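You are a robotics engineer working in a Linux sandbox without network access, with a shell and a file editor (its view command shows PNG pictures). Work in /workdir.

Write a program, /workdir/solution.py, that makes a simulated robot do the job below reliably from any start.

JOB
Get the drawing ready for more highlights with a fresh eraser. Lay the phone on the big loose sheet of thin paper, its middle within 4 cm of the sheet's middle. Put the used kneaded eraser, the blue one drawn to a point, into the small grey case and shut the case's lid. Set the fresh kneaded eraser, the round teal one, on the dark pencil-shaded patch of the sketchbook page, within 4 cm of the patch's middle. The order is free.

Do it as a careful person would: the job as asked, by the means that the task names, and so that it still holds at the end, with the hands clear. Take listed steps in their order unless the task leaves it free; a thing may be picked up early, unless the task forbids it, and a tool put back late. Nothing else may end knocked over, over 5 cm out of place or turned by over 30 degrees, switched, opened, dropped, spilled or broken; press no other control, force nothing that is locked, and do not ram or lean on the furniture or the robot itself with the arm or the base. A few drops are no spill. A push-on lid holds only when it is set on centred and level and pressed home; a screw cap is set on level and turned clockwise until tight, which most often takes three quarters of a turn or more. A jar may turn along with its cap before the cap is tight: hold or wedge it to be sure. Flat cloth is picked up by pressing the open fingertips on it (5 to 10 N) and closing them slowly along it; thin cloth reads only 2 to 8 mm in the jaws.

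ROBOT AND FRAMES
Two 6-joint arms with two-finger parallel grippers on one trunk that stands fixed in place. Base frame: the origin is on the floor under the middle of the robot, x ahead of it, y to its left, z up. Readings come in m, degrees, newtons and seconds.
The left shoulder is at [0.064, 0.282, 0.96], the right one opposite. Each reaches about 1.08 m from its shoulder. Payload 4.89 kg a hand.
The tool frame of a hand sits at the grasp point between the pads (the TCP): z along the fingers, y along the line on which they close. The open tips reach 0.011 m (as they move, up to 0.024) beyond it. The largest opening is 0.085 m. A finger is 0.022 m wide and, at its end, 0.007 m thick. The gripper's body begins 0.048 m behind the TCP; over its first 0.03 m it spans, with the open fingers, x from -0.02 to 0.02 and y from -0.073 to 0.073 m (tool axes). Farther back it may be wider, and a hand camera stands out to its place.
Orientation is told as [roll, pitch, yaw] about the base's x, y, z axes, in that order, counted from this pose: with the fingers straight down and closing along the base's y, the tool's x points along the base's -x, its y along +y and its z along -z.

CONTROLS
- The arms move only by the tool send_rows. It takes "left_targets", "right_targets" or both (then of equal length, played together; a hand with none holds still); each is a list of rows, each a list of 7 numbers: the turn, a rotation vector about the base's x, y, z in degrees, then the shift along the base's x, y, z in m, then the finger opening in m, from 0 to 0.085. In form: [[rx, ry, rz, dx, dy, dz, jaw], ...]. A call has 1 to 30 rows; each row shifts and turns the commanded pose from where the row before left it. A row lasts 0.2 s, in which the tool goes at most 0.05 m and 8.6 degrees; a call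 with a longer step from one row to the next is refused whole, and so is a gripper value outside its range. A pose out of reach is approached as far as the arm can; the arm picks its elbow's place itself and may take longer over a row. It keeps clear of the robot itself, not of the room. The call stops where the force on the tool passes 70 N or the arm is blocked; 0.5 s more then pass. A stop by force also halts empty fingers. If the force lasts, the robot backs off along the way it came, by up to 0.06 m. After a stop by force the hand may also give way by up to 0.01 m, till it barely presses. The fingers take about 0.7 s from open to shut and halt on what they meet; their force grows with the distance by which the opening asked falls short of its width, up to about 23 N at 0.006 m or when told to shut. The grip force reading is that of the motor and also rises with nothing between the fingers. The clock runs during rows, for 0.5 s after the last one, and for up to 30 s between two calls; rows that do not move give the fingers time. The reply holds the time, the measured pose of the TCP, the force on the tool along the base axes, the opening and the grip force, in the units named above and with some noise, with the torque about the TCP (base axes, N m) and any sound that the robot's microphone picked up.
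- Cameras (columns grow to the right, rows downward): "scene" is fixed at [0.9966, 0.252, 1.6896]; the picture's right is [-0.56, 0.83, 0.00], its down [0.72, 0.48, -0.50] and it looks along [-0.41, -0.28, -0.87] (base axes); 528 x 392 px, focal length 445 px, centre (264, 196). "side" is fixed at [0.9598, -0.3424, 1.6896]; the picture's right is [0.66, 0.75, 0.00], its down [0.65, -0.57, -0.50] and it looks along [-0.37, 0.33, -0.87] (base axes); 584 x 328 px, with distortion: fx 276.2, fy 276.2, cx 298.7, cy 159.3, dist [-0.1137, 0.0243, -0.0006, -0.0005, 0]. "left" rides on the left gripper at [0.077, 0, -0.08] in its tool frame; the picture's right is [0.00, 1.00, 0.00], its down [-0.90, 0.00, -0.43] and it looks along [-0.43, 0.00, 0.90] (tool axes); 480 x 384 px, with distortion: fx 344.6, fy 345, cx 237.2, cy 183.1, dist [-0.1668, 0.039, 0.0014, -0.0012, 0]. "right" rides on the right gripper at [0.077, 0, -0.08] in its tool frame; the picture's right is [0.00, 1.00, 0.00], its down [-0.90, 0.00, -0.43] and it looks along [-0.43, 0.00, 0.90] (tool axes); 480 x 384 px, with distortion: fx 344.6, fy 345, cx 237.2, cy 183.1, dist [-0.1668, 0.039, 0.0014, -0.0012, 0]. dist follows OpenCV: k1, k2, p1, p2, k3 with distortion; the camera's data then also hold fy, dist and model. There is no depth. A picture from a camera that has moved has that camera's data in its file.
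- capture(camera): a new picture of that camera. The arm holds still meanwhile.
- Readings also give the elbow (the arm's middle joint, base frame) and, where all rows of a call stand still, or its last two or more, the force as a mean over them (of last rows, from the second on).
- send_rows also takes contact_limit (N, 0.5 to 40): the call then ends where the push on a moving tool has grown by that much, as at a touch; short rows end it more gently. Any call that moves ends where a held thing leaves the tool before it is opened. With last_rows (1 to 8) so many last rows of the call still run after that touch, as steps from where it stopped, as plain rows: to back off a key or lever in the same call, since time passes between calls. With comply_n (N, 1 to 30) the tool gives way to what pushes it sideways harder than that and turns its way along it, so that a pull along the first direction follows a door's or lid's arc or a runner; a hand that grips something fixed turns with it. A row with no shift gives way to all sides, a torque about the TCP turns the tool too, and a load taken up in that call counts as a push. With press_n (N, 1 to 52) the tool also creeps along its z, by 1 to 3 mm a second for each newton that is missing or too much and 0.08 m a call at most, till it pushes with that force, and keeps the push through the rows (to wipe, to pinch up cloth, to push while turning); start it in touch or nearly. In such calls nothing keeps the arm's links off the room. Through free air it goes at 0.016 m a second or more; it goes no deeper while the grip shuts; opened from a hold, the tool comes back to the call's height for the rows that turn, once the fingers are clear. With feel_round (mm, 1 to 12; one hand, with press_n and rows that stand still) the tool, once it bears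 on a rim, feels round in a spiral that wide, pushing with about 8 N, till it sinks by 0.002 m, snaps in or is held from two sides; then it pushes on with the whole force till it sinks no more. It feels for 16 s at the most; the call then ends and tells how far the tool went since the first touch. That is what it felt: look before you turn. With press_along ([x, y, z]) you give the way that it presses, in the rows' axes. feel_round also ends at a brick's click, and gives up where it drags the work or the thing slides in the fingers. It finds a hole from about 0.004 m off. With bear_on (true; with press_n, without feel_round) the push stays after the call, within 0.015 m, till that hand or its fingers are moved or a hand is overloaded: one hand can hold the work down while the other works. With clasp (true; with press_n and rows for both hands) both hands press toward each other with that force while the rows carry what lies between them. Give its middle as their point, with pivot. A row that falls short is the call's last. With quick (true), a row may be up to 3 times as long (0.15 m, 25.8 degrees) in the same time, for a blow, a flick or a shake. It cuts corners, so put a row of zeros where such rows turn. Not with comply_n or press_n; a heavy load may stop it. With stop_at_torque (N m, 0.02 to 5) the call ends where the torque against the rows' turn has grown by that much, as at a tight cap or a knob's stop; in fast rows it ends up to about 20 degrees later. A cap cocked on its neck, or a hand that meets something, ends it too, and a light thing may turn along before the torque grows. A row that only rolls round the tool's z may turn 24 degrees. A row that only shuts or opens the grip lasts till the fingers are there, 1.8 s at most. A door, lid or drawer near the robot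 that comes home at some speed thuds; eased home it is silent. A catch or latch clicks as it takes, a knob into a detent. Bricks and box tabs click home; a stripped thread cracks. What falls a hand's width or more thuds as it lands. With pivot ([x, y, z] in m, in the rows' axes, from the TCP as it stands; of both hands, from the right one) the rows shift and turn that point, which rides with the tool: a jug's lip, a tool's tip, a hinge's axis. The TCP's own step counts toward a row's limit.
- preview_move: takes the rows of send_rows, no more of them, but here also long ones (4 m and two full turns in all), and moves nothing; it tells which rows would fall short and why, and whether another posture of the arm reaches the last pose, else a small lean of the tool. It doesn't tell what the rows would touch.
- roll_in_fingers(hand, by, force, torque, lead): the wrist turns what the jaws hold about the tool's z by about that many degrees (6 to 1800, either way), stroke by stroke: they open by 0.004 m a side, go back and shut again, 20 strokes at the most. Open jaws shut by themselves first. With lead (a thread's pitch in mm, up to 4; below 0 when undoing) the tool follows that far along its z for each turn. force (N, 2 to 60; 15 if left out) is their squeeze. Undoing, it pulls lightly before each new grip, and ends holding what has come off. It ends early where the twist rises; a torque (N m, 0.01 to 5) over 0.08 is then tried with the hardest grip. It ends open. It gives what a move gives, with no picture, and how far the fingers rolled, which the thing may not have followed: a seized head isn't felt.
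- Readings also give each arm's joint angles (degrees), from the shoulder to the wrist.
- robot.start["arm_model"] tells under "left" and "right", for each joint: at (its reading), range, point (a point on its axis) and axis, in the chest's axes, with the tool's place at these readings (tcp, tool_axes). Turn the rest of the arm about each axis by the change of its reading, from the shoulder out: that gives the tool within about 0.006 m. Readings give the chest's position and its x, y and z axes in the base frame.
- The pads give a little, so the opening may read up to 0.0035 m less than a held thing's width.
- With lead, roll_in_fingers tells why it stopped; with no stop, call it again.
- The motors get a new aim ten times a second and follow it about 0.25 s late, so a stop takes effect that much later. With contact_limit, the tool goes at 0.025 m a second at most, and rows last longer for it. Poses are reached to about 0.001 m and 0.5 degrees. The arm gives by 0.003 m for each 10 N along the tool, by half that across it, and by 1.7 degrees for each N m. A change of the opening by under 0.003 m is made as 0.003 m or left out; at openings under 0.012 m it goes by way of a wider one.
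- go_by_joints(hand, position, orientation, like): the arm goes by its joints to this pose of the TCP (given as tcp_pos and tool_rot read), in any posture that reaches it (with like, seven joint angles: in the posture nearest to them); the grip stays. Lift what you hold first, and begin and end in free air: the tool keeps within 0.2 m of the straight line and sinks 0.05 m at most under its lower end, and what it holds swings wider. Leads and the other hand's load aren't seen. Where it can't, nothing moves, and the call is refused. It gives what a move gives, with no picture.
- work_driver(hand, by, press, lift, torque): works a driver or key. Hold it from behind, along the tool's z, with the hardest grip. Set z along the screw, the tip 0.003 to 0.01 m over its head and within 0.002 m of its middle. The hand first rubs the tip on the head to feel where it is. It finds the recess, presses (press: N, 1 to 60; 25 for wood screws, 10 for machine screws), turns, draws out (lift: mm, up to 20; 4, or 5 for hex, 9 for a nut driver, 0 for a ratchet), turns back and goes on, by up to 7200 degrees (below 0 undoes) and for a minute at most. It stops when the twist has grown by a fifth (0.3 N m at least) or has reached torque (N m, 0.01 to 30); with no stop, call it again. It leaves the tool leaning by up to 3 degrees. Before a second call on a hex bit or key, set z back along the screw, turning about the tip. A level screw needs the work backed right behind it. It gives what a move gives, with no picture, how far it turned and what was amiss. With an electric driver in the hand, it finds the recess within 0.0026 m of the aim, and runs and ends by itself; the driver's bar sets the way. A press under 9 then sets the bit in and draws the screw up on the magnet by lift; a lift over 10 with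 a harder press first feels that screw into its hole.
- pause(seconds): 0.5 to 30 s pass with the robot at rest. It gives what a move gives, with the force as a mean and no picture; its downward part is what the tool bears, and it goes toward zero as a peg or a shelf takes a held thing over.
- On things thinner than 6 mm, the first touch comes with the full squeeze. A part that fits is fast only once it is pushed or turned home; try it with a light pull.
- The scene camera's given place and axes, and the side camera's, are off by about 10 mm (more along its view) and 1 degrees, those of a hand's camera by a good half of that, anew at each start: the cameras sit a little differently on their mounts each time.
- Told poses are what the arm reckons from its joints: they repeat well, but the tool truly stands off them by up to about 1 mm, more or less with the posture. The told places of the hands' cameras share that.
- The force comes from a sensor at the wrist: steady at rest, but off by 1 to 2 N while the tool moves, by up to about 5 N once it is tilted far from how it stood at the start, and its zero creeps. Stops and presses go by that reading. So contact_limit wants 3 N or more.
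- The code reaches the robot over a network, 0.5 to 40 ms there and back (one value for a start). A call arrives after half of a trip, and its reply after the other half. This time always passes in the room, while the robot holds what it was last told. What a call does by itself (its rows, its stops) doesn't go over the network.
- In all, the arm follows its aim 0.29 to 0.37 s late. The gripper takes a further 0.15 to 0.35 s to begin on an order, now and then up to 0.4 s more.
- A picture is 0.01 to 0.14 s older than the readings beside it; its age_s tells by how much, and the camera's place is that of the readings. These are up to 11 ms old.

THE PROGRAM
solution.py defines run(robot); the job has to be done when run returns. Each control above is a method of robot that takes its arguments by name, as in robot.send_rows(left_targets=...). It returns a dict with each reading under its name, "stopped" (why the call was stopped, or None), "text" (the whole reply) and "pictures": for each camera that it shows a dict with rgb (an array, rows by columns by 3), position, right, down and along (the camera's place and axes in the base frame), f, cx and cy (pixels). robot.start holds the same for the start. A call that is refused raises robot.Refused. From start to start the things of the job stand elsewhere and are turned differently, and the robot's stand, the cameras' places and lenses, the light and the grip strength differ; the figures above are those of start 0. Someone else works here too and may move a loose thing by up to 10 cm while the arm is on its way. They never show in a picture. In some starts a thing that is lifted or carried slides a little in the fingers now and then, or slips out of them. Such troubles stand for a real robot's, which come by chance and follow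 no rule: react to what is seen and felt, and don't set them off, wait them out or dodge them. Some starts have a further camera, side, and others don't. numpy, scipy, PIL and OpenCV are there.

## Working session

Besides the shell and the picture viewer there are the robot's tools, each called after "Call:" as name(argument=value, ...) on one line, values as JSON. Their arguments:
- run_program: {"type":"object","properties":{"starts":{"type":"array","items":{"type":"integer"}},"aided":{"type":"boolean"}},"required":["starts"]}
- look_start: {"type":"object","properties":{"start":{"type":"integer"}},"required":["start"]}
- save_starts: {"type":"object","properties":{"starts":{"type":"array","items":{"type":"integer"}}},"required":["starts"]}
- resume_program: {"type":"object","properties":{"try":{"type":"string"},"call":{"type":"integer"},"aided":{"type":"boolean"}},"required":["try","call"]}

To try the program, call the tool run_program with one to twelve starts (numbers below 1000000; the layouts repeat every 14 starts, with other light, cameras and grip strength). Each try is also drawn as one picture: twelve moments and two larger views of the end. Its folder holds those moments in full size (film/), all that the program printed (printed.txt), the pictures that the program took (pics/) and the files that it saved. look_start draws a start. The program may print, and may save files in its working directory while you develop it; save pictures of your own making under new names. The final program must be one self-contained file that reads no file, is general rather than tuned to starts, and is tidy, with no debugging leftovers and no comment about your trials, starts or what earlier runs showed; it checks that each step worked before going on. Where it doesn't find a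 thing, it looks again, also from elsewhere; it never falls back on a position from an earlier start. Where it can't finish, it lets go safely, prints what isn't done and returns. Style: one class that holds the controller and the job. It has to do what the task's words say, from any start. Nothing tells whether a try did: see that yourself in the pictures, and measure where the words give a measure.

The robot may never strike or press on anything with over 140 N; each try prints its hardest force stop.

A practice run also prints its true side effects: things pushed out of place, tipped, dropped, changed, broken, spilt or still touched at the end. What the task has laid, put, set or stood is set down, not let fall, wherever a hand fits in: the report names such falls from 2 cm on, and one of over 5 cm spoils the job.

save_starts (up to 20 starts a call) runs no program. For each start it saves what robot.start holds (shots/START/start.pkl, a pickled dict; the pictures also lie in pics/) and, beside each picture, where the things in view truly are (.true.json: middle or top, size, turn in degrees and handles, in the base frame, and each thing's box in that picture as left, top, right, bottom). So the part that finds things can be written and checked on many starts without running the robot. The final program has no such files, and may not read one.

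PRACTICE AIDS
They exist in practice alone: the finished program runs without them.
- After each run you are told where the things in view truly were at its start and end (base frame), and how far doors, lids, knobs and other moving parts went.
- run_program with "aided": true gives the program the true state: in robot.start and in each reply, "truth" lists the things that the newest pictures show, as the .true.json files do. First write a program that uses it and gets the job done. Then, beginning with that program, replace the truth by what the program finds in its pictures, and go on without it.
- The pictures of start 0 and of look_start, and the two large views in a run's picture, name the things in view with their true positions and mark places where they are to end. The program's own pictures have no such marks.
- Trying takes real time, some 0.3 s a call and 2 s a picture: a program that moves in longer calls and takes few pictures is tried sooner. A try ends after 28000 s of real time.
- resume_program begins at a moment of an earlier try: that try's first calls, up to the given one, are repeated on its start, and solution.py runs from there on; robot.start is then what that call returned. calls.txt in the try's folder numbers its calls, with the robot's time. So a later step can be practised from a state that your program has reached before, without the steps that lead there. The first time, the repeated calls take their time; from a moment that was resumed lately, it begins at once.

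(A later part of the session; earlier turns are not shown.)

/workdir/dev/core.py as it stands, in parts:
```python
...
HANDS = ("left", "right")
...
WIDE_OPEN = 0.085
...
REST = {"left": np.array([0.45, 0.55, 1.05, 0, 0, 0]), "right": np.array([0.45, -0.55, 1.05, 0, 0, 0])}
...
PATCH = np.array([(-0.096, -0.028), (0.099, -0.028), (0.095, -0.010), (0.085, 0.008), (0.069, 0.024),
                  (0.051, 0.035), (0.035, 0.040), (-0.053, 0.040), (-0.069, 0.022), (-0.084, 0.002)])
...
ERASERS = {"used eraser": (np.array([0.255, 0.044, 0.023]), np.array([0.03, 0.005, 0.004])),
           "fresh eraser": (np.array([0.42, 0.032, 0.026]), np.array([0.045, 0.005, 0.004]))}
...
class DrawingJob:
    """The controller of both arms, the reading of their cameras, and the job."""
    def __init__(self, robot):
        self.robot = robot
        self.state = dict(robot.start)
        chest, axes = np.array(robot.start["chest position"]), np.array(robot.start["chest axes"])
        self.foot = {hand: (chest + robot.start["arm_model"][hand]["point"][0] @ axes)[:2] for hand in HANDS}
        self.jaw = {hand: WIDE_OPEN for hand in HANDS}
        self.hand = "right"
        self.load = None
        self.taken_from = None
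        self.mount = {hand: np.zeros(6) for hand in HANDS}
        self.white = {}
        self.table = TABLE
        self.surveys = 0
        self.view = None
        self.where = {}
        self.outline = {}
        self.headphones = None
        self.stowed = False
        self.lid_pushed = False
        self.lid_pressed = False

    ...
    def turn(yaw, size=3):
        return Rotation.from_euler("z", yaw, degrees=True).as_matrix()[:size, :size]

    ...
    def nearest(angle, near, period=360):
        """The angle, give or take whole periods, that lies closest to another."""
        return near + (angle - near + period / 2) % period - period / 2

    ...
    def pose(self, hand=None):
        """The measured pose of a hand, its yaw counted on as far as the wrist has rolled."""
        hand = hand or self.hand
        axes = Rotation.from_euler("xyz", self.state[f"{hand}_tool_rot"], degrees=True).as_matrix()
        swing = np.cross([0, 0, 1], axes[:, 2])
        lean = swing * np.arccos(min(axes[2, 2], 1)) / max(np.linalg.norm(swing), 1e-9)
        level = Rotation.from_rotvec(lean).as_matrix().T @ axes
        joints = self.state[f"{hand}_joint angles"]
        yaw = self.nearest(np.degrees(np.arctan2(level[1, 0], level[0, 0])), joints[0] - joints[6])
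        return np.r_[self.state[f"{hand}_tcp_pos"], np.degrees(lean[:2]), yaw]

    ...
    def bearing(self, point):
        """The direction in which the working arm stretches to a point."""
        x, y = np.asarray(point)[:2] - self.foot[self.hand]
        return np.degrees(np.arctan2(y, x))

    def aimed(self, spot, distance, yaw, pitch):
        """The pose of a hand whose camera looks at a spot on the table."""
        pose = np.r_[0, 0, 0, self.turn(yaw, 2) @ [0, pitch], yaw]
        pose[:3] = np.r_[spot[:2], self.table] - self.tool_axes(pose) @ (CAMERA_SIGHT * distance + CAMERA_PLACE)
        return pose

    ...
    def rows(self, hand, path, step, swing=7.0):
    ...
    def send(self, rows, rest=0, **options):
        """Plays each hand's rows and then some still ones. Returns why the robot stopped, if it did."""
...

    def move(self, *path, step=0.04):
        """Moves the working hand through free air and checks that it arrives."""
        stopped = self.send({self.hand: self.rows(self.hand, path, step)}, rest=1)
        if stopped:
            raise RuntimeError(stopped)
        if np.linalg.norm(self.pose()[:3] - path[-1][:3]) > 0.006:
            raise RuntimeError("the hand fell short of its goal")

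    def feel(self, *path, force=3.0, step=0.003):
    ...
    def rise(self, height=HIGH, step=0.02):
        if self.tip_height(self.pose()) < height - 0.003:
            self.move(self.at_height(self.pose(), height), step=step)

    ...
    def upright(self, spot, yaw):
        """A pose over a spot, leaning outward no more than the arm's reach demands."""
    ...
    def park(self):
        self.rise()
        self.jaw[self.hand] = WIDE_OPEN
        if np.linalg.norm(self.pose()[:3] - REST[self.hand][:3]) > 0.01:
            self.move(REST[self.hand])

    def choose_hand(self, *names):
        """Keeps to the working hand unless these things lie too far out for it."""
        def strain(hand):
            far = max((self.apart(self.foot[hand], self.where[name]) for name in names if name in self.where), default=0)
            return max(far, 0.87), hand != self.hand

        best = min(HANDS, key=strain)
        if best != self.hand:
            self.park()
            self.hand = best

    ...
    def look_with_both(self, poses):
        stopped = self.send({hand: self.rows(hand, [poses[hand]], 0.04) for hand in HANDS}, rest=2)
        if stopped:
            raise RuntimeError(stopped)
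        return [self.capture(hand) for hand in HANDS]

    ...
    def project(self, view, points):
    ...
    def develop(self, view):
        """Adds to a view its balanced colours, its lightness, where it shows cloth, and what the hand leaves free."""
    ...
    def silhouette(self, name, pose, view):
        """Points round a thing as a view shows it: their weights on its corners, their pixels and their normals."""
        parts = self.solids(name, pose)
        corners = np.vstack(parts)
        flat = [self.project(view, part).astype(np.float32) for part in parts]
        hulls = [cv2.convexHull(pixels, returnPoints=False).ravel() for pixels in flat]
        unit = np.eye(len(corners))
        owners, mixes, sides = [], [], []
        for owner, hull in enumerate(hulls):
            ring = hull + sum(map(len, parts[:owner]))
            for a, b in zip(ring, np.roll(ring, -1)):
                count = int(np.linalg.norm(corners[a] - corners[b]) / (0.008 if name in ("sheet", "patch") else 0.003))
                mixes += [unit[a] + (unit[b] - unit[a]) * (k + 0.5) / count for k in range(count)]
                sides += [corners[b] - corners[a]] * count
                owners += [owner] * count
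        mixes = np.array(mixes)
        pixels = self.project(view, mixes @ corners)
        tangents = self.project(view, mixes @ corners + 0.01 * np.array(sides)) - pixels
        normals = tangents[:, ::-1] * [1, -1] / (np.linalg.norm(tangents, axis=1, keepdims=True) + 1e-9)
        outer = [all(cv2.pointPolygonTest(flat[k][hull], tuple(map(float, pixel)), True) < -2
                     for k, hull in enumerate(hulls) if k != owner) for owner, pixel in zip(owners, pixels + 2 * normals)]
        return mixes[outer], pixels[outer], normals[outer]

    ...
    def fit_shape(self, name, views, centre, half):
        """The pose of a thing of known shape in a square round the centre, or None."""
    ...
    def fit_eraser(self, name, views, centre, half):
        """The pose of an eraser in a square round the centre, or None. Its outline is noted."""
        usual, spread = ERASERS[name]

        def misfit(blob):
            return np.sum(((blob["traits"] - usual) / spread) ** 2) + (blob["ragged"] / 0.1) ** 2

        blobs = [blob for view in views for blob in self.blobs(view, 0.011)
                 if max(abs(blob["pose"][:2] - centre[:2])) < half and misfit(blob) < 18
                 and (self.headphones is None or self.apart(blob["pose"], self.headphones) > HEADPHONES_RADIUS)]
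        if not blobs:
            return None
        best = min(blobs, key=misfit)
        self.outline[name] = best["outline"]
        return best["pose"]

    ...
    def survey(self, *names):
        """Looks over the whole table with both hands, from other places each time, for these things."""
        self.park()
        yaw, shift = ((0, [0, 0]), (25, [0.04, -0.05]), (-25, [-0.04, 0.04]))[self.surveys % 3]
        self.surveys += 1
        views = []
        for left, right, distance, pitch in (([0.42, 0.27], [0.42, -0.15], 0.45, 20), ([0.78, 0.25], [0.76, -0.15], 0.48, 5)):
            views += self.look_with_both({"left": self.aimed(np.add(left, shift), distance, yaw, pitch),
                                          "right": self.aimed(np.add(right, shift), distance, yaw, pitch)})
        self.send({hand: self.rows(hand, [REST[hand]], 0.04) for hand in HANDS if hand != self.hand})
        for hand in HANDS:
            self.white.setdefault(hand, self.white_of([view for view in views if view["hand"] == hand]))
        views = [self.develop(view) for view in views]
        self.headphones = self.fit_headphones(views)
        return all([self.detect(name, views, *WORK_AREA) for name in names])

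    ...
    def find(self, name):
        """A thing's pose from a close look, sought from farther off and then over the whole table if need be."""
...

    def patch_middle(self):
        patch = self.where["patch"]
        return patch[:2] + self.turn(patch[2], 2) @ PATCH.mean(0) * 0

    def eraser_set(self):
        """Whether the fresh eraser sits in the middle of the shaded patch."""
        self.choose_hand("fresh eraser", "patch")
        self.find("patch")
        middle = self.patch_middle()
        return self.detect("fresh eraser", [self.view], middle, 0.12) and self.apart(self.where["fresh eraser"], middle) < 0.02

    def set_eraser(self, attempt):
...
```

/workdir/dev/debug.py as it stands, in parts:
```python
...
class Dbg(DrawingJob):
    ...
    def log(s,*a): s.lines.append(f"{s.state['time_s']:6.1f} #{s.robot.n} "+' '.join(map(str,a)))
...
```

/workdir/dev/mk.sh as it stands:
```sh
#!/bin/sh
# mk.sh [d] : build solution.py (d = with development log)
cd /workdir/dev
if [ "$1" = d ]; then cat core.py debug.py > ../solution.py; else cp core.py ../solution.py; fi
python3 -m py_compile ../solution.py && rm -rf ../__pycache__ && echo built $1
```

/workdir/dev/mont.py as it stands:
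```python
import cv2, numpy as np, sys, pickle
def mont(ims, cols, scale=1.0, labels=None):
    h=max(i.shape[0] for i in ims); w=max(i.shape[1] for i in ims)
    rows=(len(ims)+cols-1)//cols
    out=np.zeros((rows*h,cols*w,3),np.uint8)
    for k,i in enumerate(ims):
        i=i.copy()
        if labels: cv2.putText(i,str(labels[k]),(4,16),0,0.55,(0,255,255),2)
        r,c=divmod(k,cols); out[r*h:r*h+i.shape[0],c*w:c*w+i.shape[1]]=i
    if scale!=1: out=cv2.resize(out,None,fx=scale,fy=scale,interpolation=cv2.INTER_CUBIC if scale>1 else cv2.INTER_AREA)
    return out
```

```bash
cd /workdir; head -52 runs/012_start5/log.txt | cut -c1-200; echo ...; tail -22 runs/012_start5/log.txt | cut -c1-200; grep -A12 "TROUBLE.*matmul" runs/012_start9/log.txt | head -16 | cut -c1-160
```

```text
  14.3 #19 mount left True [0.12 -0.08 0.04] [9.3 -5.5 0.1] 0.7598
  14.3 #19 mount right True [-0.28 0.86 -0.13] [6.1 -0.2 -11.5] 0.7590
  28.1 #29 detect sheet r 4 None   q [0.59 0.52 0.28]
  28.1 #29 detect patch r 4 [0.650 -0.217][357]   q [1.00 0.96 0.66]
  28.1 #29 detect phone r 4 None   q [0.38 0.33 0.31]
  28.1 #29 detect case r 4 None   q [0.56 0.51 0.51]
  28.1 #29 detect used eraser r 4 [0.647 -0.215][114]  err [2.0 0.9] [29 46 31]0.06 [30 46 29]0.06
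  28.1 #29 detect fresh eraser r 4 [0.647 -0.215][114]  err [-199.0 -393.1] [29 46 31]0.06 [30 46 29]0.06
  28.1 #29 == prepare True
  35.4 #37 detect case r 4 None   q [0.56 0.19 0.19]
  35.4 #37 TROUBLE eraser_stowed RuntimeError('the case is nowhere to be seen') 
  43.0 #47 detect case r 4 None   q [0.59 0.52 0.48]
  43.0 #47 TROUBLE eraser_stowed RuntimeError('the case is nowhere to be seen') 
  48.9 #55 detect case r 4 None   q [0.57 0.49 0.41]
  48.9 #55 TROUBLE eraser_stowed RuntimeError('the case is nowhere to be seen') 
  54.7 #63 detect case r 4 None   q [0.56 0.36 0.22]
  54.7 #63 TROUBLE eraser_stowed RuntimeError('the case is nowhere to be seen') 
  62.4 #73 detect case r 4 None   q [0.58 0.50 0.49]
  62.4 #73 TROUBLE eraser_stowed RuntimeError('the case is nowhere to be seen') 
  68.2 #81 detect case r 4 None   q [0.57 0.50 0.44]
  68.2 #81 TROUBLE eraser_stowed RuntimeError('the case is nowhere to be seen') 
  74.1 #89 detect case r 4 None   q [0.56 0.38 0.29]
  74.1 #89 TROUBLE eraser_stowed RuntimeError('the case is nowhere to be seen') 
  81.9 #99 detect sheet r 4 [0.770 -0.112][-3]   q [0.67 0.66 0.63]
  81.9 #100 preview right hand would fall short: row 5 (row 5: joint 3 at its end (1 is at the shoulder); short by 0.041 m and 3.0 degrees; no clear posture reaches the l
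  86.8 #103 detect sheet r 1 [0.763 -0.046][176]   q [0.87 0.63 0.48]
  86.8 #104 preview right hand would fall short: row 1 (row 1: joint 3 at its end (1 is at the shoulder); short by 0.049 m and 5.0 degrees; no clear posture reaches the l
  88.4 #107 detect sheet r 1 [0.763 -0.045][176]   q [0.87 0.56 0.54]
  88.4 #107 detect phone r 1 [0.649 -0.084][-2]  err [-0.5 -0.1] -0.6  q [0.92 0.61 0.48]
  88.4 #107 == phone_laid False
  91.6 #110 detect phone r 1 [0.649 -0.085][359]  err [-0.2 -0.6] -0.3  q [0.76 0.46 0.46]
  93.9 #113 unmoved phone True q 0.56 d [1.1 -0.2] [-0.0] err [0.9 -0.8] -0.3
  97.5 #114 feel True tips 6.6 lean [0 0] yaw -1 
  98.6 #116 unmoved phone True q 0.46 d [0.4 0.3] [-0.6] err [0.2 -0.3] -0.9
 100.6 #117 grip 70.5 0.0788 30.0
 107.4 #121 feel True tips 16.6 lean [-0 -0] yaw -1 
 109.3 #122 grip 85.0 0.0852 0.1
 112.8 #124 == lay_phone None
 112.8 #125 preview right hand would fall short: row 3 (row 3: joint 3 at its end (1 is at the shoulder); short by 0.07 m and 10.0 degrees; no clear posture reaches the l
 115.1 #128 detect sheet r 1 [0.763 -0.045][176]   q [0.87 0.65 0.57]
 115.1 #128 detect phone r 1 [0.762 -0.045][359]  err [-0.0 -0.4] -0.5  q [0.93 0.58 0.56]
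 115.1 #128 == phone_laid True
 117.3 #131 detect patch r 1 [0.650 -0.217][356]   q [1.00 0.69 0.67]
 117.3 #131 detect fresh eraser r 1 [0.646 -0.215][114]  err [-199.9 -393.3] [29 47 25]0.04
 117.3 #131 == eraser_set True
 123.5 #139 detect case r 4 None   q [0.59 0.50 0.49]
 123.5 #139 TROUBLE eraser_stowed RuntimeError('the case is nowhere to be seen') 
 123.5 #140 preview right hand would fall short: row 5 (row 5: joint 3 at its end (1 is at the shoulder); short by 0.061 m and 4.0 degrees; no clear posture reaches the l
 128.4 #143 detect sheet r 1 [0.763 -0.046][176]   q [0.87 0.64 0.57]
 128.4 #143 detect phone r 1 [0.762 -0.046][359]  err [-0.1 -0.7] -0.4  q [0.93 0.58 0.55]
 128.4 #143 == phone_laid True
 130.6 #146 detect patch r 1 [0.650 -0.217][356]   q [1.00 0.69 0.68]
...
 139.3 #155 unmoved fresh eraser True [0.3 -0.2][43.2 25.4]
 141.2 #156 grip 40.4 0.0404 0.6
 143.2 #157 grip 37.4 0.0368 1.0
 144.9 #158 grip 34.4 0.034 1.5
 146.8 #160 held [-12.1 -14.8][14.8 14.6] F 0.6 true [320.2 304.2 -56.3]
 151.7 #163 feel True tips 5.6 lean [-0 -0] yaw 19 
 153.7 #164 grip 49.4 0.05 0.1
 157.7 #166 == set_eraser None
 159.3 #169 detect patch r 1 [0.650 -0.217][356]   q [1.00 0.69 0.69]
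 159.3 #169 detect fresh eraser r 1 [0.651 -0.218][115]  err [-195.2 -396.1] [28 39 26]0.03
 159.3 #169 == eraser_set True
 165.5 #177 detect case r 4 None   q [0.57 0.48 0.47]
 165.5 #177 TROUBLE eraser_stowed RuntimeError('the case is nowhere to be seen') 
 165.5 #178 preview right hand would fall short: row 5 (row 5: joint 3 at its end (1 is at the shoulder); short by 0.06 m and 4.0 degrees; no clear posture reaches the la
 170.4 #181 detect sheet r 1 [0.763 -0.045][176]   q [0.87 0.64 0.57]
 170.4 #181 detect phone r 1 [0.762 -0.045][358]  err [-0.1 -0.4] -0.6  q [0.93 0.57 0.55]
 170.4 #181 == phone_laid True
 172.6 #184 detect patch r 1 [0.650 -0.217][356]   q [1.00 0.65 0.63]
 172.6 #184 detect fresh eraser r 1 [0.651 -0.218][116]  err [-195.3 -396.2] [28 39 26]0.04
 172.6 #184 == eraser_set True
 175.9 #185 == park None
 175.9 #185 cpu 28 pictures 72
  58.4 #73 TROUBLE eraser_stowed ValueError('matmul: Input operand 1 has a mismatch in its core dimension 0, with gufunc signature (n?,k),(k,m?)->(n?,m?) (size 
                ~~~^^^^^^^^^^^^^^^^^^^^^^^^^^^^^^^^^^^^^^^^^^^^^^^^^^^^^^^^^^^^^^^^^^^^^^^^^^^^^^^^^^^^^^
  File "solution.py", line 585, in <genexpr>
    pose, fit = max((self.refine(name, views, guess) for guess in guesses), key=lambda result: result[1])
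                     ~~~~~~~~~~~^^^^^^^^^^^^^^^^^^^^
  File "solution.py", line 988, in refine
    r=super().refine(*a,**k); s.fits.append(r); return r
  File "solution.py", line 553, in refine
    mixes, pixels, normals = self.silhouette(name, pose, view)
                             ~~~~~~~~~~~~~~~^^^^^^^^^^^^^^^^^^
  File "solution.py", line 513, in silhouette
    pixels = self.project(view, mixes @ corners)
                                ~~~~~~^~~~~~~~~
--
 138.9 #154 TROUBLE eraser_stowed ValueError('matmul: Input operand 1 has a mismatch in its core dimension 0, with gufunc signature (n?,k),(k,m?)->(n?,m?) (size
                ~~~^^^^^^^^^^^^^^^^^^^^^^^^^^^^^^^^^^^^^^^^^^^^^^^^^^^^^^^^^^^^^^^^^^^^^^^^^^^^^^^^^^^^^^
```

```bash
cd /workdir/dev; wc -l core.py; cat > ld.py <<'E'
import pickle,glob,numpy as np,cv2,sys
from core import *
from mont import mont
NAMES={'phone':'mobile phone','case':'eraser case','used eraser':'pointed kneaded eraser','fresh eraser':'round kneaded eraser'}
class R: start=pickle.load(open('/workdir/shots/0/start.pkl','rb')); Refused=KeyError
def load(run):
    d=pickle.load(open(glob.glob(f'/workdir/runs/{run}/views.pkl')[0],'rb')); j=DrawingJob(R)
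    for k in ('mount','white','table','where','headphones'): setattr(j,k,d[k])
    V=d['views']
    for v in V: v['rgb']=v['jpg'].astype(np.float32)
    return j,V
def show(j,v,things=(),gain=1.3,blobs=False):
    im=np.clip(v['rgb'][...,::-1]*gain,0,255).astype(np.uint8).copy()
    for n,p in things:
        for px in j.silhouette(n,p,v)[1]: cv2.circle(im,tuple(int(round(x)) for x in px),0,(255,0,255),1)
    return im
if __name__=='__main__':
    j,V=load(sys.argv[1]); a,b=int(sys.argv[2]),int(sys.argv[3]); sc=float(sys.argv[4]) if len(sys.argv)>4 else 0.65
    W=[v for v in V if a<=v['n']<=b]
    cv2.imwrite('a.png',mont([show(j,v) for v in W],min(len(W),int(1560/480/sc)),sc,[f"{v['n']}{v['hand'][0]}" for v in W]))
E
python3 ld.py 012_start5 16 29 0.8; sed -n 1,32p ../runs/012_start5/calls.txt | cut -c1-120 | tail -14
```

```text
955 core.py
19 14.3 s capture
20 23.4 s send_rows
21 24.3 s send_rows
22 25.2 s send_rows
23 25.3 s capture
24 25.3 s capture
25 26.2 s send_rows
26 27.2 s send_rows
27 27.2 s capture
28 27.2 s capture
29 28.1 s send_rows
30 32.5 s send_rows
31 33.4 s send_rows
32 33.4 s capture
```

View /workdir/dev/a.png

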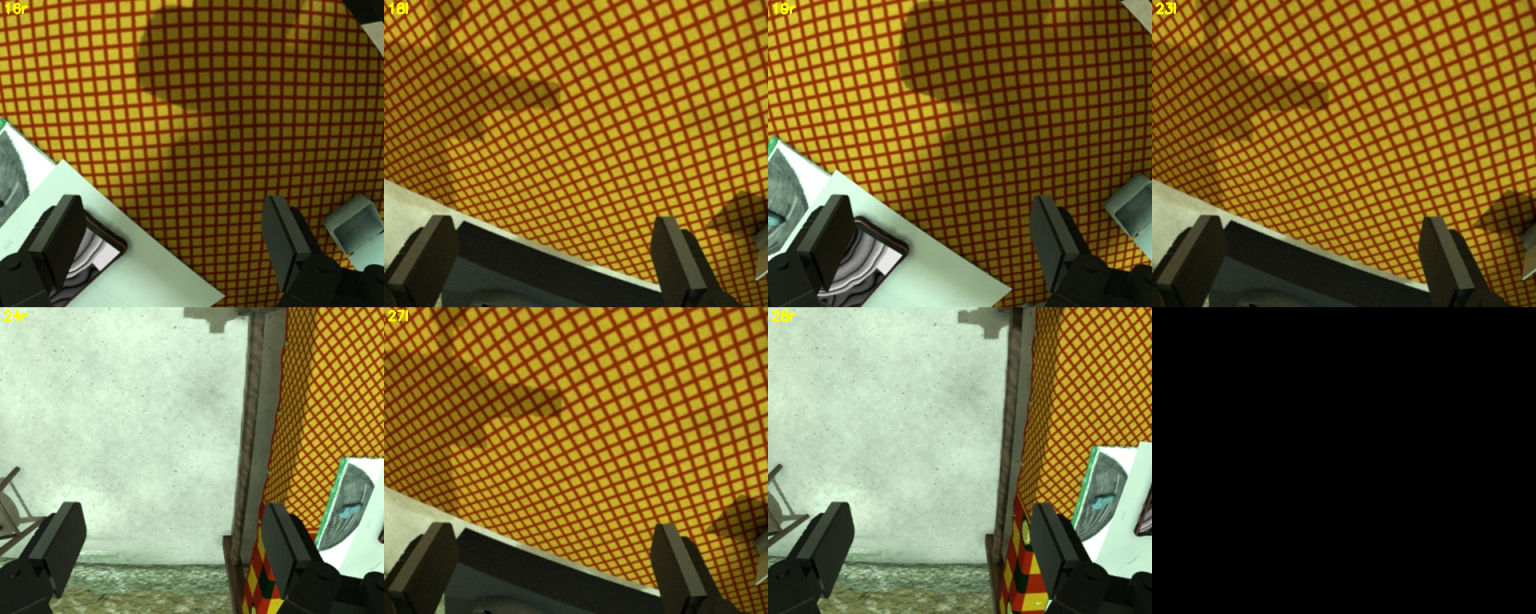

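```bash
cd /workdir/dev; head -20 ../runs/012_start5/calls.txt | tr '\n' ';'; python3 - <<'E'
from ld import *
j,V=load('012_start5')
np.set_printoptions(precision=3,suppress=True,linewidth=200)
for v in V[:20]: print(v['n'],v['hand'],v['pose'])
print(j.aimed(np.array([0.42,0.42]),0.32,0,10), j.aimed(np.array([0.42,0.42]),0.30,-55,-8))
E
```

```text
1 2.4 s send_rows;2 2.4 s capture;3 2.4 s capture;4 4.2 s send_rows;5 4.2 s capture;6 4.2 s capture;7 6.8 s send_rows;8 6.8 s capture;9 6.8 s capture;10 9.4 s send_rows;11 9.4 s capture;12 9.4 s capture;13 12.4 s send_rows;14 13.3 s send_rows;15 13.3 s capture;16 13.3 s capture;17 14.3 s send_rows;18 14.3 s capture;19 14.3 s capture;20 23.4 s send_rows;2 left [ 0.397  0.42   0.976 -0.118 10.     0.109]
3 right [ 0.398 -0.108  0.976 -3.61   9.435 19.818]
5 left [  0.397   0.426   0.976   2.534   9.777 -15.091]
6 right [ 0.402 -0.113  0.976 -5.668  8.239 35.091]
8 left [  0.375   0.483   0.942  -6.176  -4.781 -55.173]
9 right [ 0.399 -0.176  0.942  7.534 -2.019 75.   ]
11 left [  0.42    0.411   0.958  17.74   -1.459 265.3  ]
12 right [  0.415  -0.091   0.958 -16.059  -7.444 115.184]
15 left [  0.425   0.413   0.952   9.981   4.243 197.705]
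16 right [ 0.429 -0.098  0.946 -4.939  8.242 42.836]
18 left [  0.425   0.412   0.952  10.018   4.155 197.205]
19 right [ 0.426 -0.096  0.946 -4.365  7.833 36.114]
23 left [  0.425   0.41    0.951  10.018   4.155 197.205]
24 right [ 0.447 -0.514  1.055  0.1    1.7   -0.001]
27 left [  0.427   0.408   0.952  10.375   4.412 196.373]
28 right [ 0.467 -0.481  1.062 -0.1    2.2    0.002]
32 left [  0.427   0.407   0.953  10.347   4.506 196.363]
33 right [ 0.451 -0.511  1.056 -1.098  2.05   2.718]
35 left [  0.428   0.405   0.954  10.619   4.727 195.529]
36 right [ 0.477 -0.484  1.063 -1.086  2.218  4.718]
[ 0.397  0.42   0.975  0.    10.     0.   ] [  0.375   0.484   0.941  -6.553  -4.589 -55.   ]
```

```bash
cd /workdir/dev; python3 - <<'E'
import pickle
s=pickle.load(open('/workdir/shots/0/start.pkl','rb')); print(s['arm_model']['left']['axis'], s['arm_model']['left']['point'][0])
t=open('core.py').read()
def rep(a,b):
    global t
    assert t.count(a)==1,(t.count(a),a)
    t=t.replace(a,b)
rep('''        self.foot = {hand: (chest + robot.start["arm_model"][hand]["point"][0] @ axes)[:2] for hand in HANDS}
''','''        arms = robot.start["arm_model"]
        self.foot = {hand: (chest + arms[hand]["point"][0] @ axes)[:2] for hand in HANDS}
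        self.yaw_senses = {hand: np.round(arms[hand]["axis"])[:, 2] * [1, 0, 0, 0, 0, 0, 1] for hand in HANDS}
''')
rep('''        joints = self.state[f"{hand}_joint angles"]
        yaw = self.nearest(np.degrees(np.arctan2(level[1, 0], level[0, 0])), joints[0] - joints[6])
''','''        rolled = self.yaw_senses[hand] @ self.state[f"{hand}_joint angles"]
        yaw = self.nearest(np.degrees(np.arctan2(level[1, 0], level[0, 0])), rolled)
''')
rep('''    def move(self, *path, step=0.04):
        """Moves the working hand through free air and checks that it arrives."""
        stopped = self.send({self.hand: self.rows(self.hand, path, step)}, rest=1)
        if stopped:
            raise RuntimeError(stopped)
        if np.linalg.norm(self.pose()[:3] - path[-1][:3]) > 0.006:
            raise RuntimeError("the hand fell short of its goal")
''','''    def travel(self, paths, step=0.04):
        """Moves hands along their paths through free air and checks that they arrive."""
        stopped = self.send({hand: self.rows(hand, path, step) for hand, path in paths.items()}, rest=2)
        if stopped:
            raise RuntimeError(stopped)
        for hand, path in paths.items():
            if np.linalg.norm(self.pose(hand)[:3] - path[-1][:3]) > 0.006:
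                raise RuntimeError(f"the {hand} hand fell short of its goal")

    def move(self, *path, step=0.04):
        self.travel({self.hand: path}, step)
''')
rep('''        stopped = self.send({hand: self.rows(hand, [poses[hand]], 0.04) for hand in HANDS}, rest=2)
        if stopped:
            raise RuntimeError(stopped)
        return''','''        self.travel({hand: [poses[hand]] for hand in HANDS})
        return''')
rep('''        self.send({hand: self.rows(hand, [REST[hand]], 0.04) for hand in HANDS if hand != self.hand})
''','''        self.travel({hand: [REST[hand]] for hand in HANDS if hand != self.hand})
''')
rep('''        self.park()
        yaw, shift''','''        self.rise()
        self.jaw = dict.fromkeys(HANDS, WIDE_OPEN)
        yaw, shift''')
rep('''        mixes = np.array(mixes)
        pixels = self.project(view, mixes @ corners)
        tangents = self.project(view, mixes @ corners + 0.01 * np.array(sides)) - pixels
''','''        mixes, sides = np.reshape(mixes, (-1, len(corners))), np.reshape(sides, (-1, 3))
        pixels = self.project(view, mixes @ corners)
        tangents = self.project(view, mixes @ corners + 0.01 * sides) - pixels
''')
rep('''    def patch_middle(self):
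        patch = self.where["patch"]
        return patch[:2] + self.turn(patch[2], 2) @ PATCH.mean(0) * 0

''','')
rep('''        self.find("patch")
        middle = self.patch_middle()
''','''        middle = self.find("patch")
''')
rep('''        middle = self.patch_middle()
        goal = self.upright(middle, self.nearest(self.bearing(middle), self.pose()[5], 360))
''','''        goal = self.upright(self.where["patch"], self.bearing(self.where["patch"]))
''')
rep('''        usual, spread = ERASERS[name]

        def misfit(blob):
            return np.sum(((blob["traits"] - usual) / spread) ** 2) + (blob["ragged"] / 0.1) ** 2

        blobs = [blob for view in views for blob in self.blobs(view, 0.011)
                 if max(abs(blob["pose"][:2] - centre[:2])) < half and misfit(blob) < 18
''','''        def misfit(blob, kind=name):
            usual, spread = ERASERS[kind]
            return np.sum(((blob["traits"] - usual) / spread) ** 2) + (blob["ragged"] / 0.1) ** 2

        blobs = [blob for view in views for blob in self.blobs(view, 0.011)
                 if max(abs(blob["pose"][:2] - centre[:2])) < half
                 and misfit(blob) <= min(18, *(misfit(blob, kind) for kind in ERASERS))
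''')
open('core.py','w').write(t)
E
./mk.sh d
```

```text
[[0.0, 0.0, -1.0], [-0.026, 0.9997, 0.0], [0.0, 0.0, 0.0], [-0.026, 0.9997, 0.0], [0.026, -0.9997, 0.0], [0.9997, 0.026, 0.0015], [-0.0015, -0.0002, 1.0]] [0.06, 0.42, 0.0]
built d
```

Call:
run_program(starts=[5,9], aided=true)

```text
start 5: the program ran to its end; ended at 209 s after 148 calls; force stops 0; side effects: none; picture: runs/013_start5/film.png
truly, at the start (base frame, m): mobile phone middle [0.649, -0.084, 0.771], turned -91.0 degrees; sketchbook middle [0.764, -0.101, 0.763], turned -91.0 degrees; pointed kneaded eraser middle [0.645, -0.216, 0.772]; eraser case middle [0.363, 0.15, 0.773], turned -10.0 degrees; eraser case lid middle [0.37, 0.191, 0.812], turned to 120.0 degrees (shut 0.0, open 120.0); round kneaded eraser middle [0.846, 0.178, 0.769]; plain ear cup middle [0.58, 0.199, 0.801], turned to 0.0 degrees (shut 0.0, open 95.0); headphones power key middle [0.652, 0.211, 0.831], slid to -0.0 (shut 0.0, open 0.001); folding headphones middle [0.618, 0.212, 0.784], turned -90.0 degrees; keyed ear cup middle [0.672, 0.22, 0.8], turned to 0.0 degrees (shut 0.0, open 95.0); white eraser chip middle [0.616, 0.152, 0.762], turned -90.0 degrees; phone volume key middle [0.688, -0.124, 0.771], slid to -0.0 (shut 0.0, open 0.001); thin paper sheet middle [0.76, -0.045, 0.765], its own corners [[0.555, 0.108, 0.764], [0.535, -0.168, 0.765], [0.972, -0.199, 0.765], [0.964, 0.08, 0.765]], 100% lying open; clear wrapper middle [0.852, 0.183, 0.761], its own corners [[0.836, 0.202, 0.76], [0.827, 0.164, 0.76], [0.869, 0.165, 0.761], [0.874, 0.206, 0.762]], 100% lying open
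truly, at the end (base frame, m): mobile phone middle [0.763, -0.045, 0.771], turned -91.0 degrees; sketchbook middle [0.764, -0.101, 0.763], turned -91.0 degrees; pointed kneaded eraser middle [0.364, 0.15, 0.769]; eraser case middle [0.363, 0.149, 0.773], turned -10.0 degrees; eraser case lid middle [0.362, 0.147, 0.787], turned to -0.0 degrees (shut 0.0, open 120.0); round kneaded eraser middle [0.649, -0.214, 0.774]; folding headphones middle [0.618, 0.212, 0.784], turned -90.0 degrees
truly, parts that move: eraser case lid turns from 0 (shut) to 120 (open) degrees: 120 at the start, -0 to 120 on the way, -0 at the end; plain ear cup turns from 0 (shut) to 95 (open) degrees: 0 at the start, 0 to 0 on the way, 0 at the end; headphones power key slides from 0 (shut) to 1 (open) mm: -0 at the start, -0 to -0 on the way, -0 at the end; keyed ear cup turns from 0 (shut) to 95 (open) degrees: 0 at the start, 0 to 0 on the way, 0 at the end; phone volume key slides from 0 (shut) to 1 (open) mm: -0 at the start, -0 to -0 on the way, -0 at the end; phone power key slides from 0 (shut) to 1 (open) mm: -0 at the start, -0 to -0 on the way, -0 at the end
Setback: the used eraser is not between the fingers
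All done.

start 9: the program ran to its end; ended at 243 s after 195 calls; force stops 0; side effects: none; picture: runs/013_start9/film.png
truly, at the start (base frame, m): mobile phone middle [0.649, -0.034, 0.771], turned -91.0 degrees; sketchbook middle [0.764, -0.051, 0.763], turned -91.0 degrees; pointed kneaded eraser middle [0.645, -0.166, 0.772]; eraser case middle [0.281, -0.158, 0.773], turned 143.0 degrees; eraser case lid middle [0.256, -0.192, 0.812], turned to 120.0 degrees (shut 0.0, open 120.0); round kneaded eraser middle [0.846, 0.228, 0.769]; headphones power key middle [0.652, 0.261, 0.831], slid to -0.0 (shut 0.0, open 0.001); plain ear cup middle [0.58, 0.249, 0.801], turned to 0.0 degrees (shut 0.0, open 95.0); white eraser chip middle [0.616, 0.202, 0.762], turned -90.0 degrees; keyed ear cup middle [0.672, 0.27, 0.8], turned to 0.0 degrees (shut 0.0, open 95.0); folding headphones middle [0.618, 0.262, 0.784], turned -90.0 degrees; phone power key middle [0.66, -0.073, 0.771], slid to -0.0 (shut 0.0, open 0.001); phone volume key middle [0.688, -0.074, 0.771], slid to -0.0 (shut 0.0, open 0.001); thin paper sheet middle [0.76, 0.005, 0.765], its own corners [[0.555, 0.158, 0.764], [0.535, -0.118, 0.765], [0.972, -0.149, 0.765], [0.964, 0.13, 0.765]], 100% lying open; clear wrapper middle [0.852, 0.233, 0.761], its own corners [[0.836, 0.252, 0.76], [0.827, 0.214, 0.76], [0.869, 0.215, 0.761], [0.874, 0.256, 0.762]], 100% lying open
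truly, at the end (base frame, m): mobile phone middle [0.763, 0.005, 0.771], turned -91.0 degrees; sketchbook middle [0.764, -0.051, 0.763], turned -91.0 degrees; pointed kneaded eraser middle [0.282, -0.158, 0.769]; eraser case middle [0.281, -0.158, 0.773], turned 143.0 degrees; eraser case lid middle [0.256, -0.192, 0.812], turned to 120.0 degrees (shut 0.0, open 120.0); round kneaded eraser middle [0.648, -0.168, 0.776]; folding headphones middle [0.618, 0.262, 0.784], turned -90.0 degrees; plain ear cup middle [0.58, 0.249, 0.801], turned to 0.0 degrees (shut 0.0, open 95.0); keyed ear cup middle [0.672, 0.27, 0.8], turned to 0.0 degrees (shut 0.0, open 95.0)
truly, parts that move: eraser case lid turns from 0 (shut) to 120 (open) degrees: 120 at the start, 120 to 120 on the way, 120 at the end; headphones power key slides from 0 (shut) to 1 (open) mm: -0 at the start, -0 to -0 on the way, -0 at the end; plain ear cup turns from 0 (shut) to 95 (open) degrees: 0 at the start, 0 to 0 on the way, 0 at the end; keyed ear cup turns from 0 (shut) to 95 (open) degrees: 0 at the start, 0 to 0 on the way, 0 at the end; phone power key slides from 0 (shut) to 1 (open) mm: -0 at the start, -0 to -0 on the way, -0 at the end; phone volume key slides from 0 (shut) to 1 (open) mm: -0 at the start, -0 to -0 on the way, -0 at the end
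Setback: the fingers did not get behind the lid
Setback: the fingers did not get behind the lid
Setback: the fingers did not get behind the lid
Setback: the fingers did not get behind the lid
Setback: the fingers did not get behind the lid
Setback: the fingers did not get behind the lid
Setback: the fresh eraser did not come up
Not done: the case's lid is not shut.
```

```bash
cd /workdir; grep -v "preview\|detect sheet\|detect patch" runs/013_start5/log.txt | sed -n 3,75p | cut -c1-150; echo; grep -n -m8 -B3 "TROUBLE" runs/013_start9/log.txt | head -14 | cut -c1-220; grep -B9 -A3 "TROUBLE set_er" runs/013_start9/log.txt | cut -c1-200
```

```text
  32.4 #25 detect phone r 4 [0.648 -0.085][359]  err [-0.6 -0.6] -0.3  q [0.93 0.63 0.55]
  32.4 #25 detect case r 4 [0.363 0.151][350 119]  err [-0.4 0.5] -0.0  q [0.95 0.53 0.47]
  32.4 #25 detect used eraser r 4 [0.646 -0.216][112]  err [0.9 0.5] [27 45 24]0.04 [26 44 23]0.04
  32.4 #25 detect fresh eraser r 4 [0.845 0.178][50]  err [-1.0 0.3] [39 43 27]0.14 [42 33 25]0.02
  32.4 #25 == prepare True
  39.2 #28 detect case r 1 [0.363 0.149][350 124]  err [-0.1 -0.8] 0.2  q [1.00 0.35 0.35]
  39.2 #28 == eraser_stowed False
  44.6 #31 detect used eraser r 1 [0.646 -0.215][113]  err [0.9 0.6] [26 45 24]0.04
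  47.0 #34 unmoved used eraser True [-0.0 -0.1][44.9 23.7]
  50.6 #35 feel True tips 5.7 lean [-0 0] yaw -67 
  51.9 #37 unmoved used eraser False [4.7 -8.7][61.3 36.4]
  51.9 #37 TROUBLE stow_eraser RuntimeError('the used eraser is not between the fingers') 
  58.9 #41 detect case r 1 [0.363 0.149][350 124]  err [0.0 -0.9] 0.2  q [1.00 0.33 0.28]
  58.9 #41 == eraser_stowed False
  64.2 #44 detect used eraser r 1 [0.646 -0.216][113]  err [0.9 0.4] [26 45 24]0.04
  66.6 #47 unmoved used eraser True [-0.1 -0.2][44.6 23.8]
  70.2 #48 feel True tips 5.7 lean [0 -0] yaw -67 
  71.5 #50 unmoved used eraser True [14.8 -25.4][57.3 4.2] [0.3 -1.0][46.3 23.1]
  73.7 #51 grip 21.3 0.0216 0.6
  75.6 #52 grip 18.3 0.0172 2.8
  77.8 #54 held [-25.8 -6.7][19.4 6.9] F 2.3 true [-1.5 -0.3 -18.9]
  77.8 #55 way twist 64 yaw 54 off [-0.0 2.6]
  83.0 #57 unmoved case True q 0.92 d [0.3 0.6] [-0.6 1.3] err [0.4 -0.4] -0.4
  83.0 #57 held [-27.0 -8.8][20.0 6.5] F 1.4 true [-0.5 -1.1 -17.9]
  83.0 #58 way twist 64 yaw 54 off [0.0 3.2]
  85.1 #60 unmoved case True q 0.93 d [0.0 0.6] [-0.3 -1.9] err [0.0 -0.3] -0.1
  85.1 #60 held [-26.6 -8.9][20.4 6.4] F 1.5 true [-0.3 -1.2 -18.1]
  88.7 #61 feel False tips 2.8 lean [-0 -0] yaw 54 
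  91.9 #63 grip 23.3 0.0228 0.1
  96.5 #65 == stow_eraser None
  98.5 #68 detect case r 1 [0.363 0.149][350 124]  err [-0.1 -0.8] 0.1  q [1.00 0.44 0.37]
  98.5 #68 == eraser_stowed True
 100.1 #71 detect case r 1 [0.363 0.149][350 124]  err [-0.1 -0.9] 0.1  q [1.00 0.43 0.37]
 100.1 #71 == lid_shut False
 104.2 #74 feel False tips 61.9 lean [-0 0] yaw 80 
 104.2 #75 unmoved case True q 0.92 d [0.2 1.4] [0.0 -1.8] err [0.1 0.5] 0.1
 109.8 #76 feel False tips 33.8 lean [-0 0] yaw 80 
 112.3 #77 feel True tips 28.3 lean [0 0] yaw 80 
 114.0 #78 == shut_lid None
 115.9 #81 detect case r 1 [0.362 0.144][170 -4]  err [-1.2 -5.5] 180.0  q [0.72 0.70 0.68]
 115.9 #81 == lid_shut True
 120.2 #85 detect phone r 1 [0.649 -0.084][359]  err [-0.4 -0.5] -0.4  q [0.91 0.59 0.48]
 120.2 #85 == phone_laid False
 122.6 #88 detect phone r 1 [0.649 -0.085][359]  err [-0.3 -0.6] 0.1  q [0.76 0.49 0.45]
 125.1 #91 unmoved phone True q 0.68 d [1.6 -0.0] [-0.6] err [1.4 -0.6] -0.5
 128.8 #92 feel True tips 6.9 lean [-0 -0] yaw -1 
 130.1 #94 unmoved phone True q 0.57 d [0.7 0.0] [-0.3] err [0.4 -0.6] -0.1
 132.8 #95 grip 70.5 0.0788 36.3
 140.6 #99 feel True tips 6.8 lean [-0 -0] yaw -1 
 142.3 #100 grip 85.0 0.0852 0.0
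 146.6 #102 == lay_phone None
 149.1 #106 detect phone r 1 [0.763 -0.045][359]  err [0.2 -0.4] -0.2  q [0.93 0.57 0.54]
 149.1 #106 == phone_laid True
 158.5 #111 detect fresh eraser l 1 None  
 158.5 #111 == eraser_set False
 162.0 #115 detect fresh eraser l 1 [0.847 0.172][97]  err [1.0 -6.0] [42 41 29]0.17
 164.2 #118 unmoved fresh eraser True [0.2 0.9][40.1 27.8]
 168.1 #119 feel True tips 1.3 lean [-0 -0] yaw -18 
 169.4 #121 unmoved fresh eraser True [-0.4 0.6][39.7 27.8]
 171.4 #122 grip 32.9 0.0332 0.1
 172.9 #123 grip 29.9 0.0304 0.9
 174.4 #124 grip 26.9 0.0276 0.6
 176.7 #126 held [-34.3 -14.4][17.0 11.3] F 0.4 true [-2.0 0.9 -16.4]
 185.1 #129 feel True tips 5.3 lean [0 -0] yaw -47 
 187.0 #130 grip 41.9 0.0424 0.0
 191.4 #132 == set_eraser None
 193.2 #136 detect fresh eraser l 1 [0.649 -0.215][159]  err [-0.4 -1.3] [45 32 32]0.02
 193.2 #136 == eraser_set True
 193.2 #136 == eraser_stowed True
 196.6 #139 detect case l 1 [0.362 0.143][170 -0]  err [-0.8 -5.6] 179.6  q [0.78 0.76 0.74]
 196.6 #139 == lid_shut True
 200.7 #143 detect phone l 1 [0.762 -0.044][358]  err [-0.8 0.9] -0.8  q [0.79 0.47 0.44]
 200.7 #143 == phone_laid True

31-  87.2 #60 == lid_shut False
32-  91.0 #63 feel False tips 62.1 lean [-0 -0] yaw 54 
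33-  91.0 #64 unmoved case False q 0.00 d [0.0 0.0] [0.0 0.0] err [0.6 0.8] 0.5
34:  91.0 #64 TROUBLE shut_lid RuntimeError('the fingers did not get behind the lid') 
--
36-  94.1 #68 == lid_shut False
37-  98.0 #71 feel False tips 61.5 lean [-0 0] yaw 53 
38-  98.0 #72 unmoved case False q 0.00 d [0.0 0.0] [0.0 0.0] err [0.4 0.9] 0.4
39:  98.0 #72 TROUBLE shut_lid RuntimeError('the fingers did not get behind the lid') 
--
41- 101.1 #76 == lid_shut False
42- 105.2 #79 feel False tips 62.1 lean [0 -0] yaw 54 
43- 105.2 #80 unmoved case False q 0.00 d [0.0 0.0] [0.0 0.0] err [0.5 0.8] 0.4
44: 105.2 #80 TROUBLE shut_lid RuntimeError('the fingers did not get behind the lid') 
 169.8 #138 detect fresh eraser l 1 None  
 169.8 #138 == eraser_set False
 169.8 #139 preview left hand would fall short: row 4 (row 4: joint 3 at its end (1 is at the shoulder); short by 0.033 m and 3.0 degrees; no clear posture reaches the la
 173.3 #142 detect fresh eraser l 1 [0.846 0.228][49]  err [-0.0 -0.4] [47 30 26]0.03
 175.4 #145 unmoved fresh eraser True [0.7 -3.9][38.6 27.0]
 179.2 #146 feel True tips 1.9 lean [0 -0] yaw -14 
 180.4 #148 unmoved fresh eraser True [-0.7 -3.9][37.3 26.1]
 182.5 #149 grip 23.4 0.0244 2.1
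 184.5 #151 held None F 1.9 true [-0.1 0.7 -18.4]
 184.5 #151 TROUBLE set_eraser RuntimeError('the fresh eraser did not come up') 
 184.5 #152 held None F 1.9 true [-0.1 0.7 -18.4]
 186.4 #153 grip 38.4 0.0384 0.1
 188.0 #155 preview left hand would fall short: row 4 (row 4: joint 3 at its end (1 is at the shoulder); short by 0.086 m and 7.0 degrees; no clear posture reaches the la
```

```bash
cd /workdir/dev; cat > t_1.py <<'E'
from ld import *
ims=[];L=[]
for run,ns in (('013_start5',(37,50,54,57,60,115,121,126,81,139)),('013_start9',(64,145,148,151))):
    j,V=load(run)
    for v in V:
        if v['n'] in ns:
            j.develop(v); th=[('case',j.fit_shape('case',[v],j.where['case'],0.1) if 0 else j.where['case'])] if v['n'] in (81,139,64) else []
            im=show(j,v,th,1.5)
            for b in j.blobs(v,0.012):
                px=j.project(v,np.c_[b['outline'],np.full(len(b['outline']),j.table+0.012)]); cv2.polylines(im,[px.round().astype(np.int32)],True,(0,0,255),1)
            ims.append(im[60:384,80:400]); L.append(v['n'])
cv2.imwrite('a.png',mont(ims,5,0.97,L))
E
python3 t_1.py
```

```text
(no output)
```

View /workdir/dev/a.png

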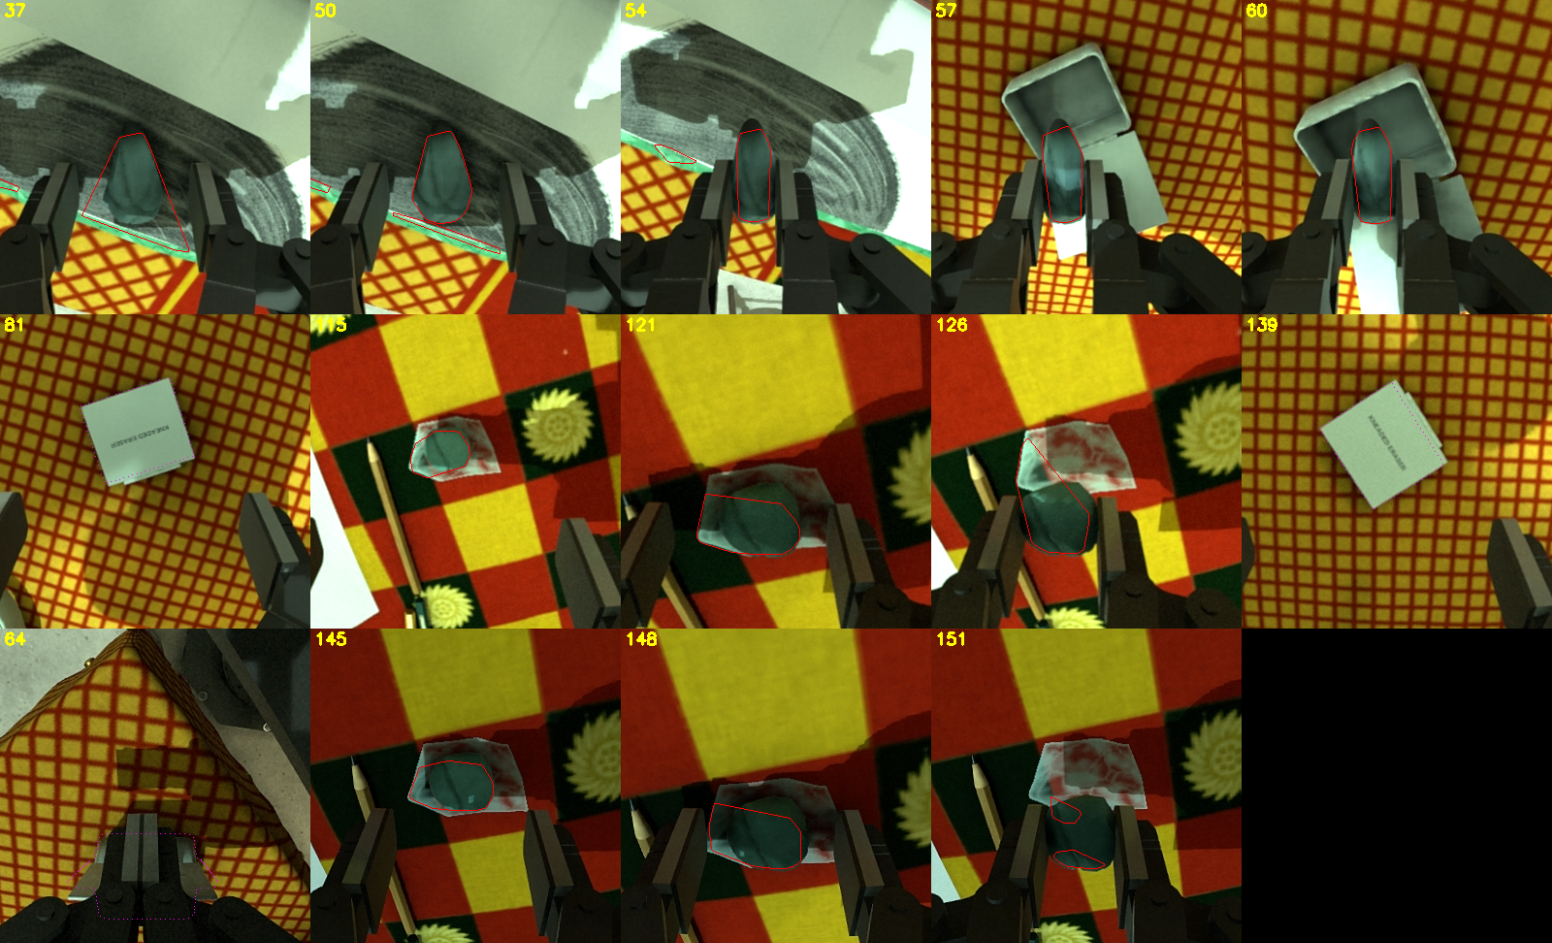

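```bash
cd /workdir/dev; cat > t_2.py <<'E'
from ld import *
rows=[[],[],[],[]]
for run,ns in (('013_start5',(37,54,115,121,126)),('013_start9',(142,148,151))):
    j,V=load(run)
    for v in V:
        if v['n'] in ns:
            j.develop(v); r,g,b=cv2.split(np.log(cv2.GaussianBlur(v['colour'],(0,0),1.0)))
            tint=g-r-0.35*(b-g); sl=np.s_[150:320,150:330] if v['n'] not in (142,) else np.s_[100:270,150:330]
            cm=lambda x,a,b: cv2.applyColorMap(np.clip((x-a)/(b-a)*255,0,255).astype(np.uint8),cv2.COLORMAP_JET)[sl]
            rows[0].append(np.clip((v['colour'][...,::-1]**0.6)*300,0,255).astype(np.uint8)[sl]); rows[1].append(cm(tint,0,0.8)); rows[2].append(cm(b-g,-0.6,0.2)); rows[3].append(cm(g,-3.5,0.5))
cv2.imwrite('a.png',mont(sum(rows,[]),8,1.08))
E
python3 t_2.py
```

```text
(no output)
```

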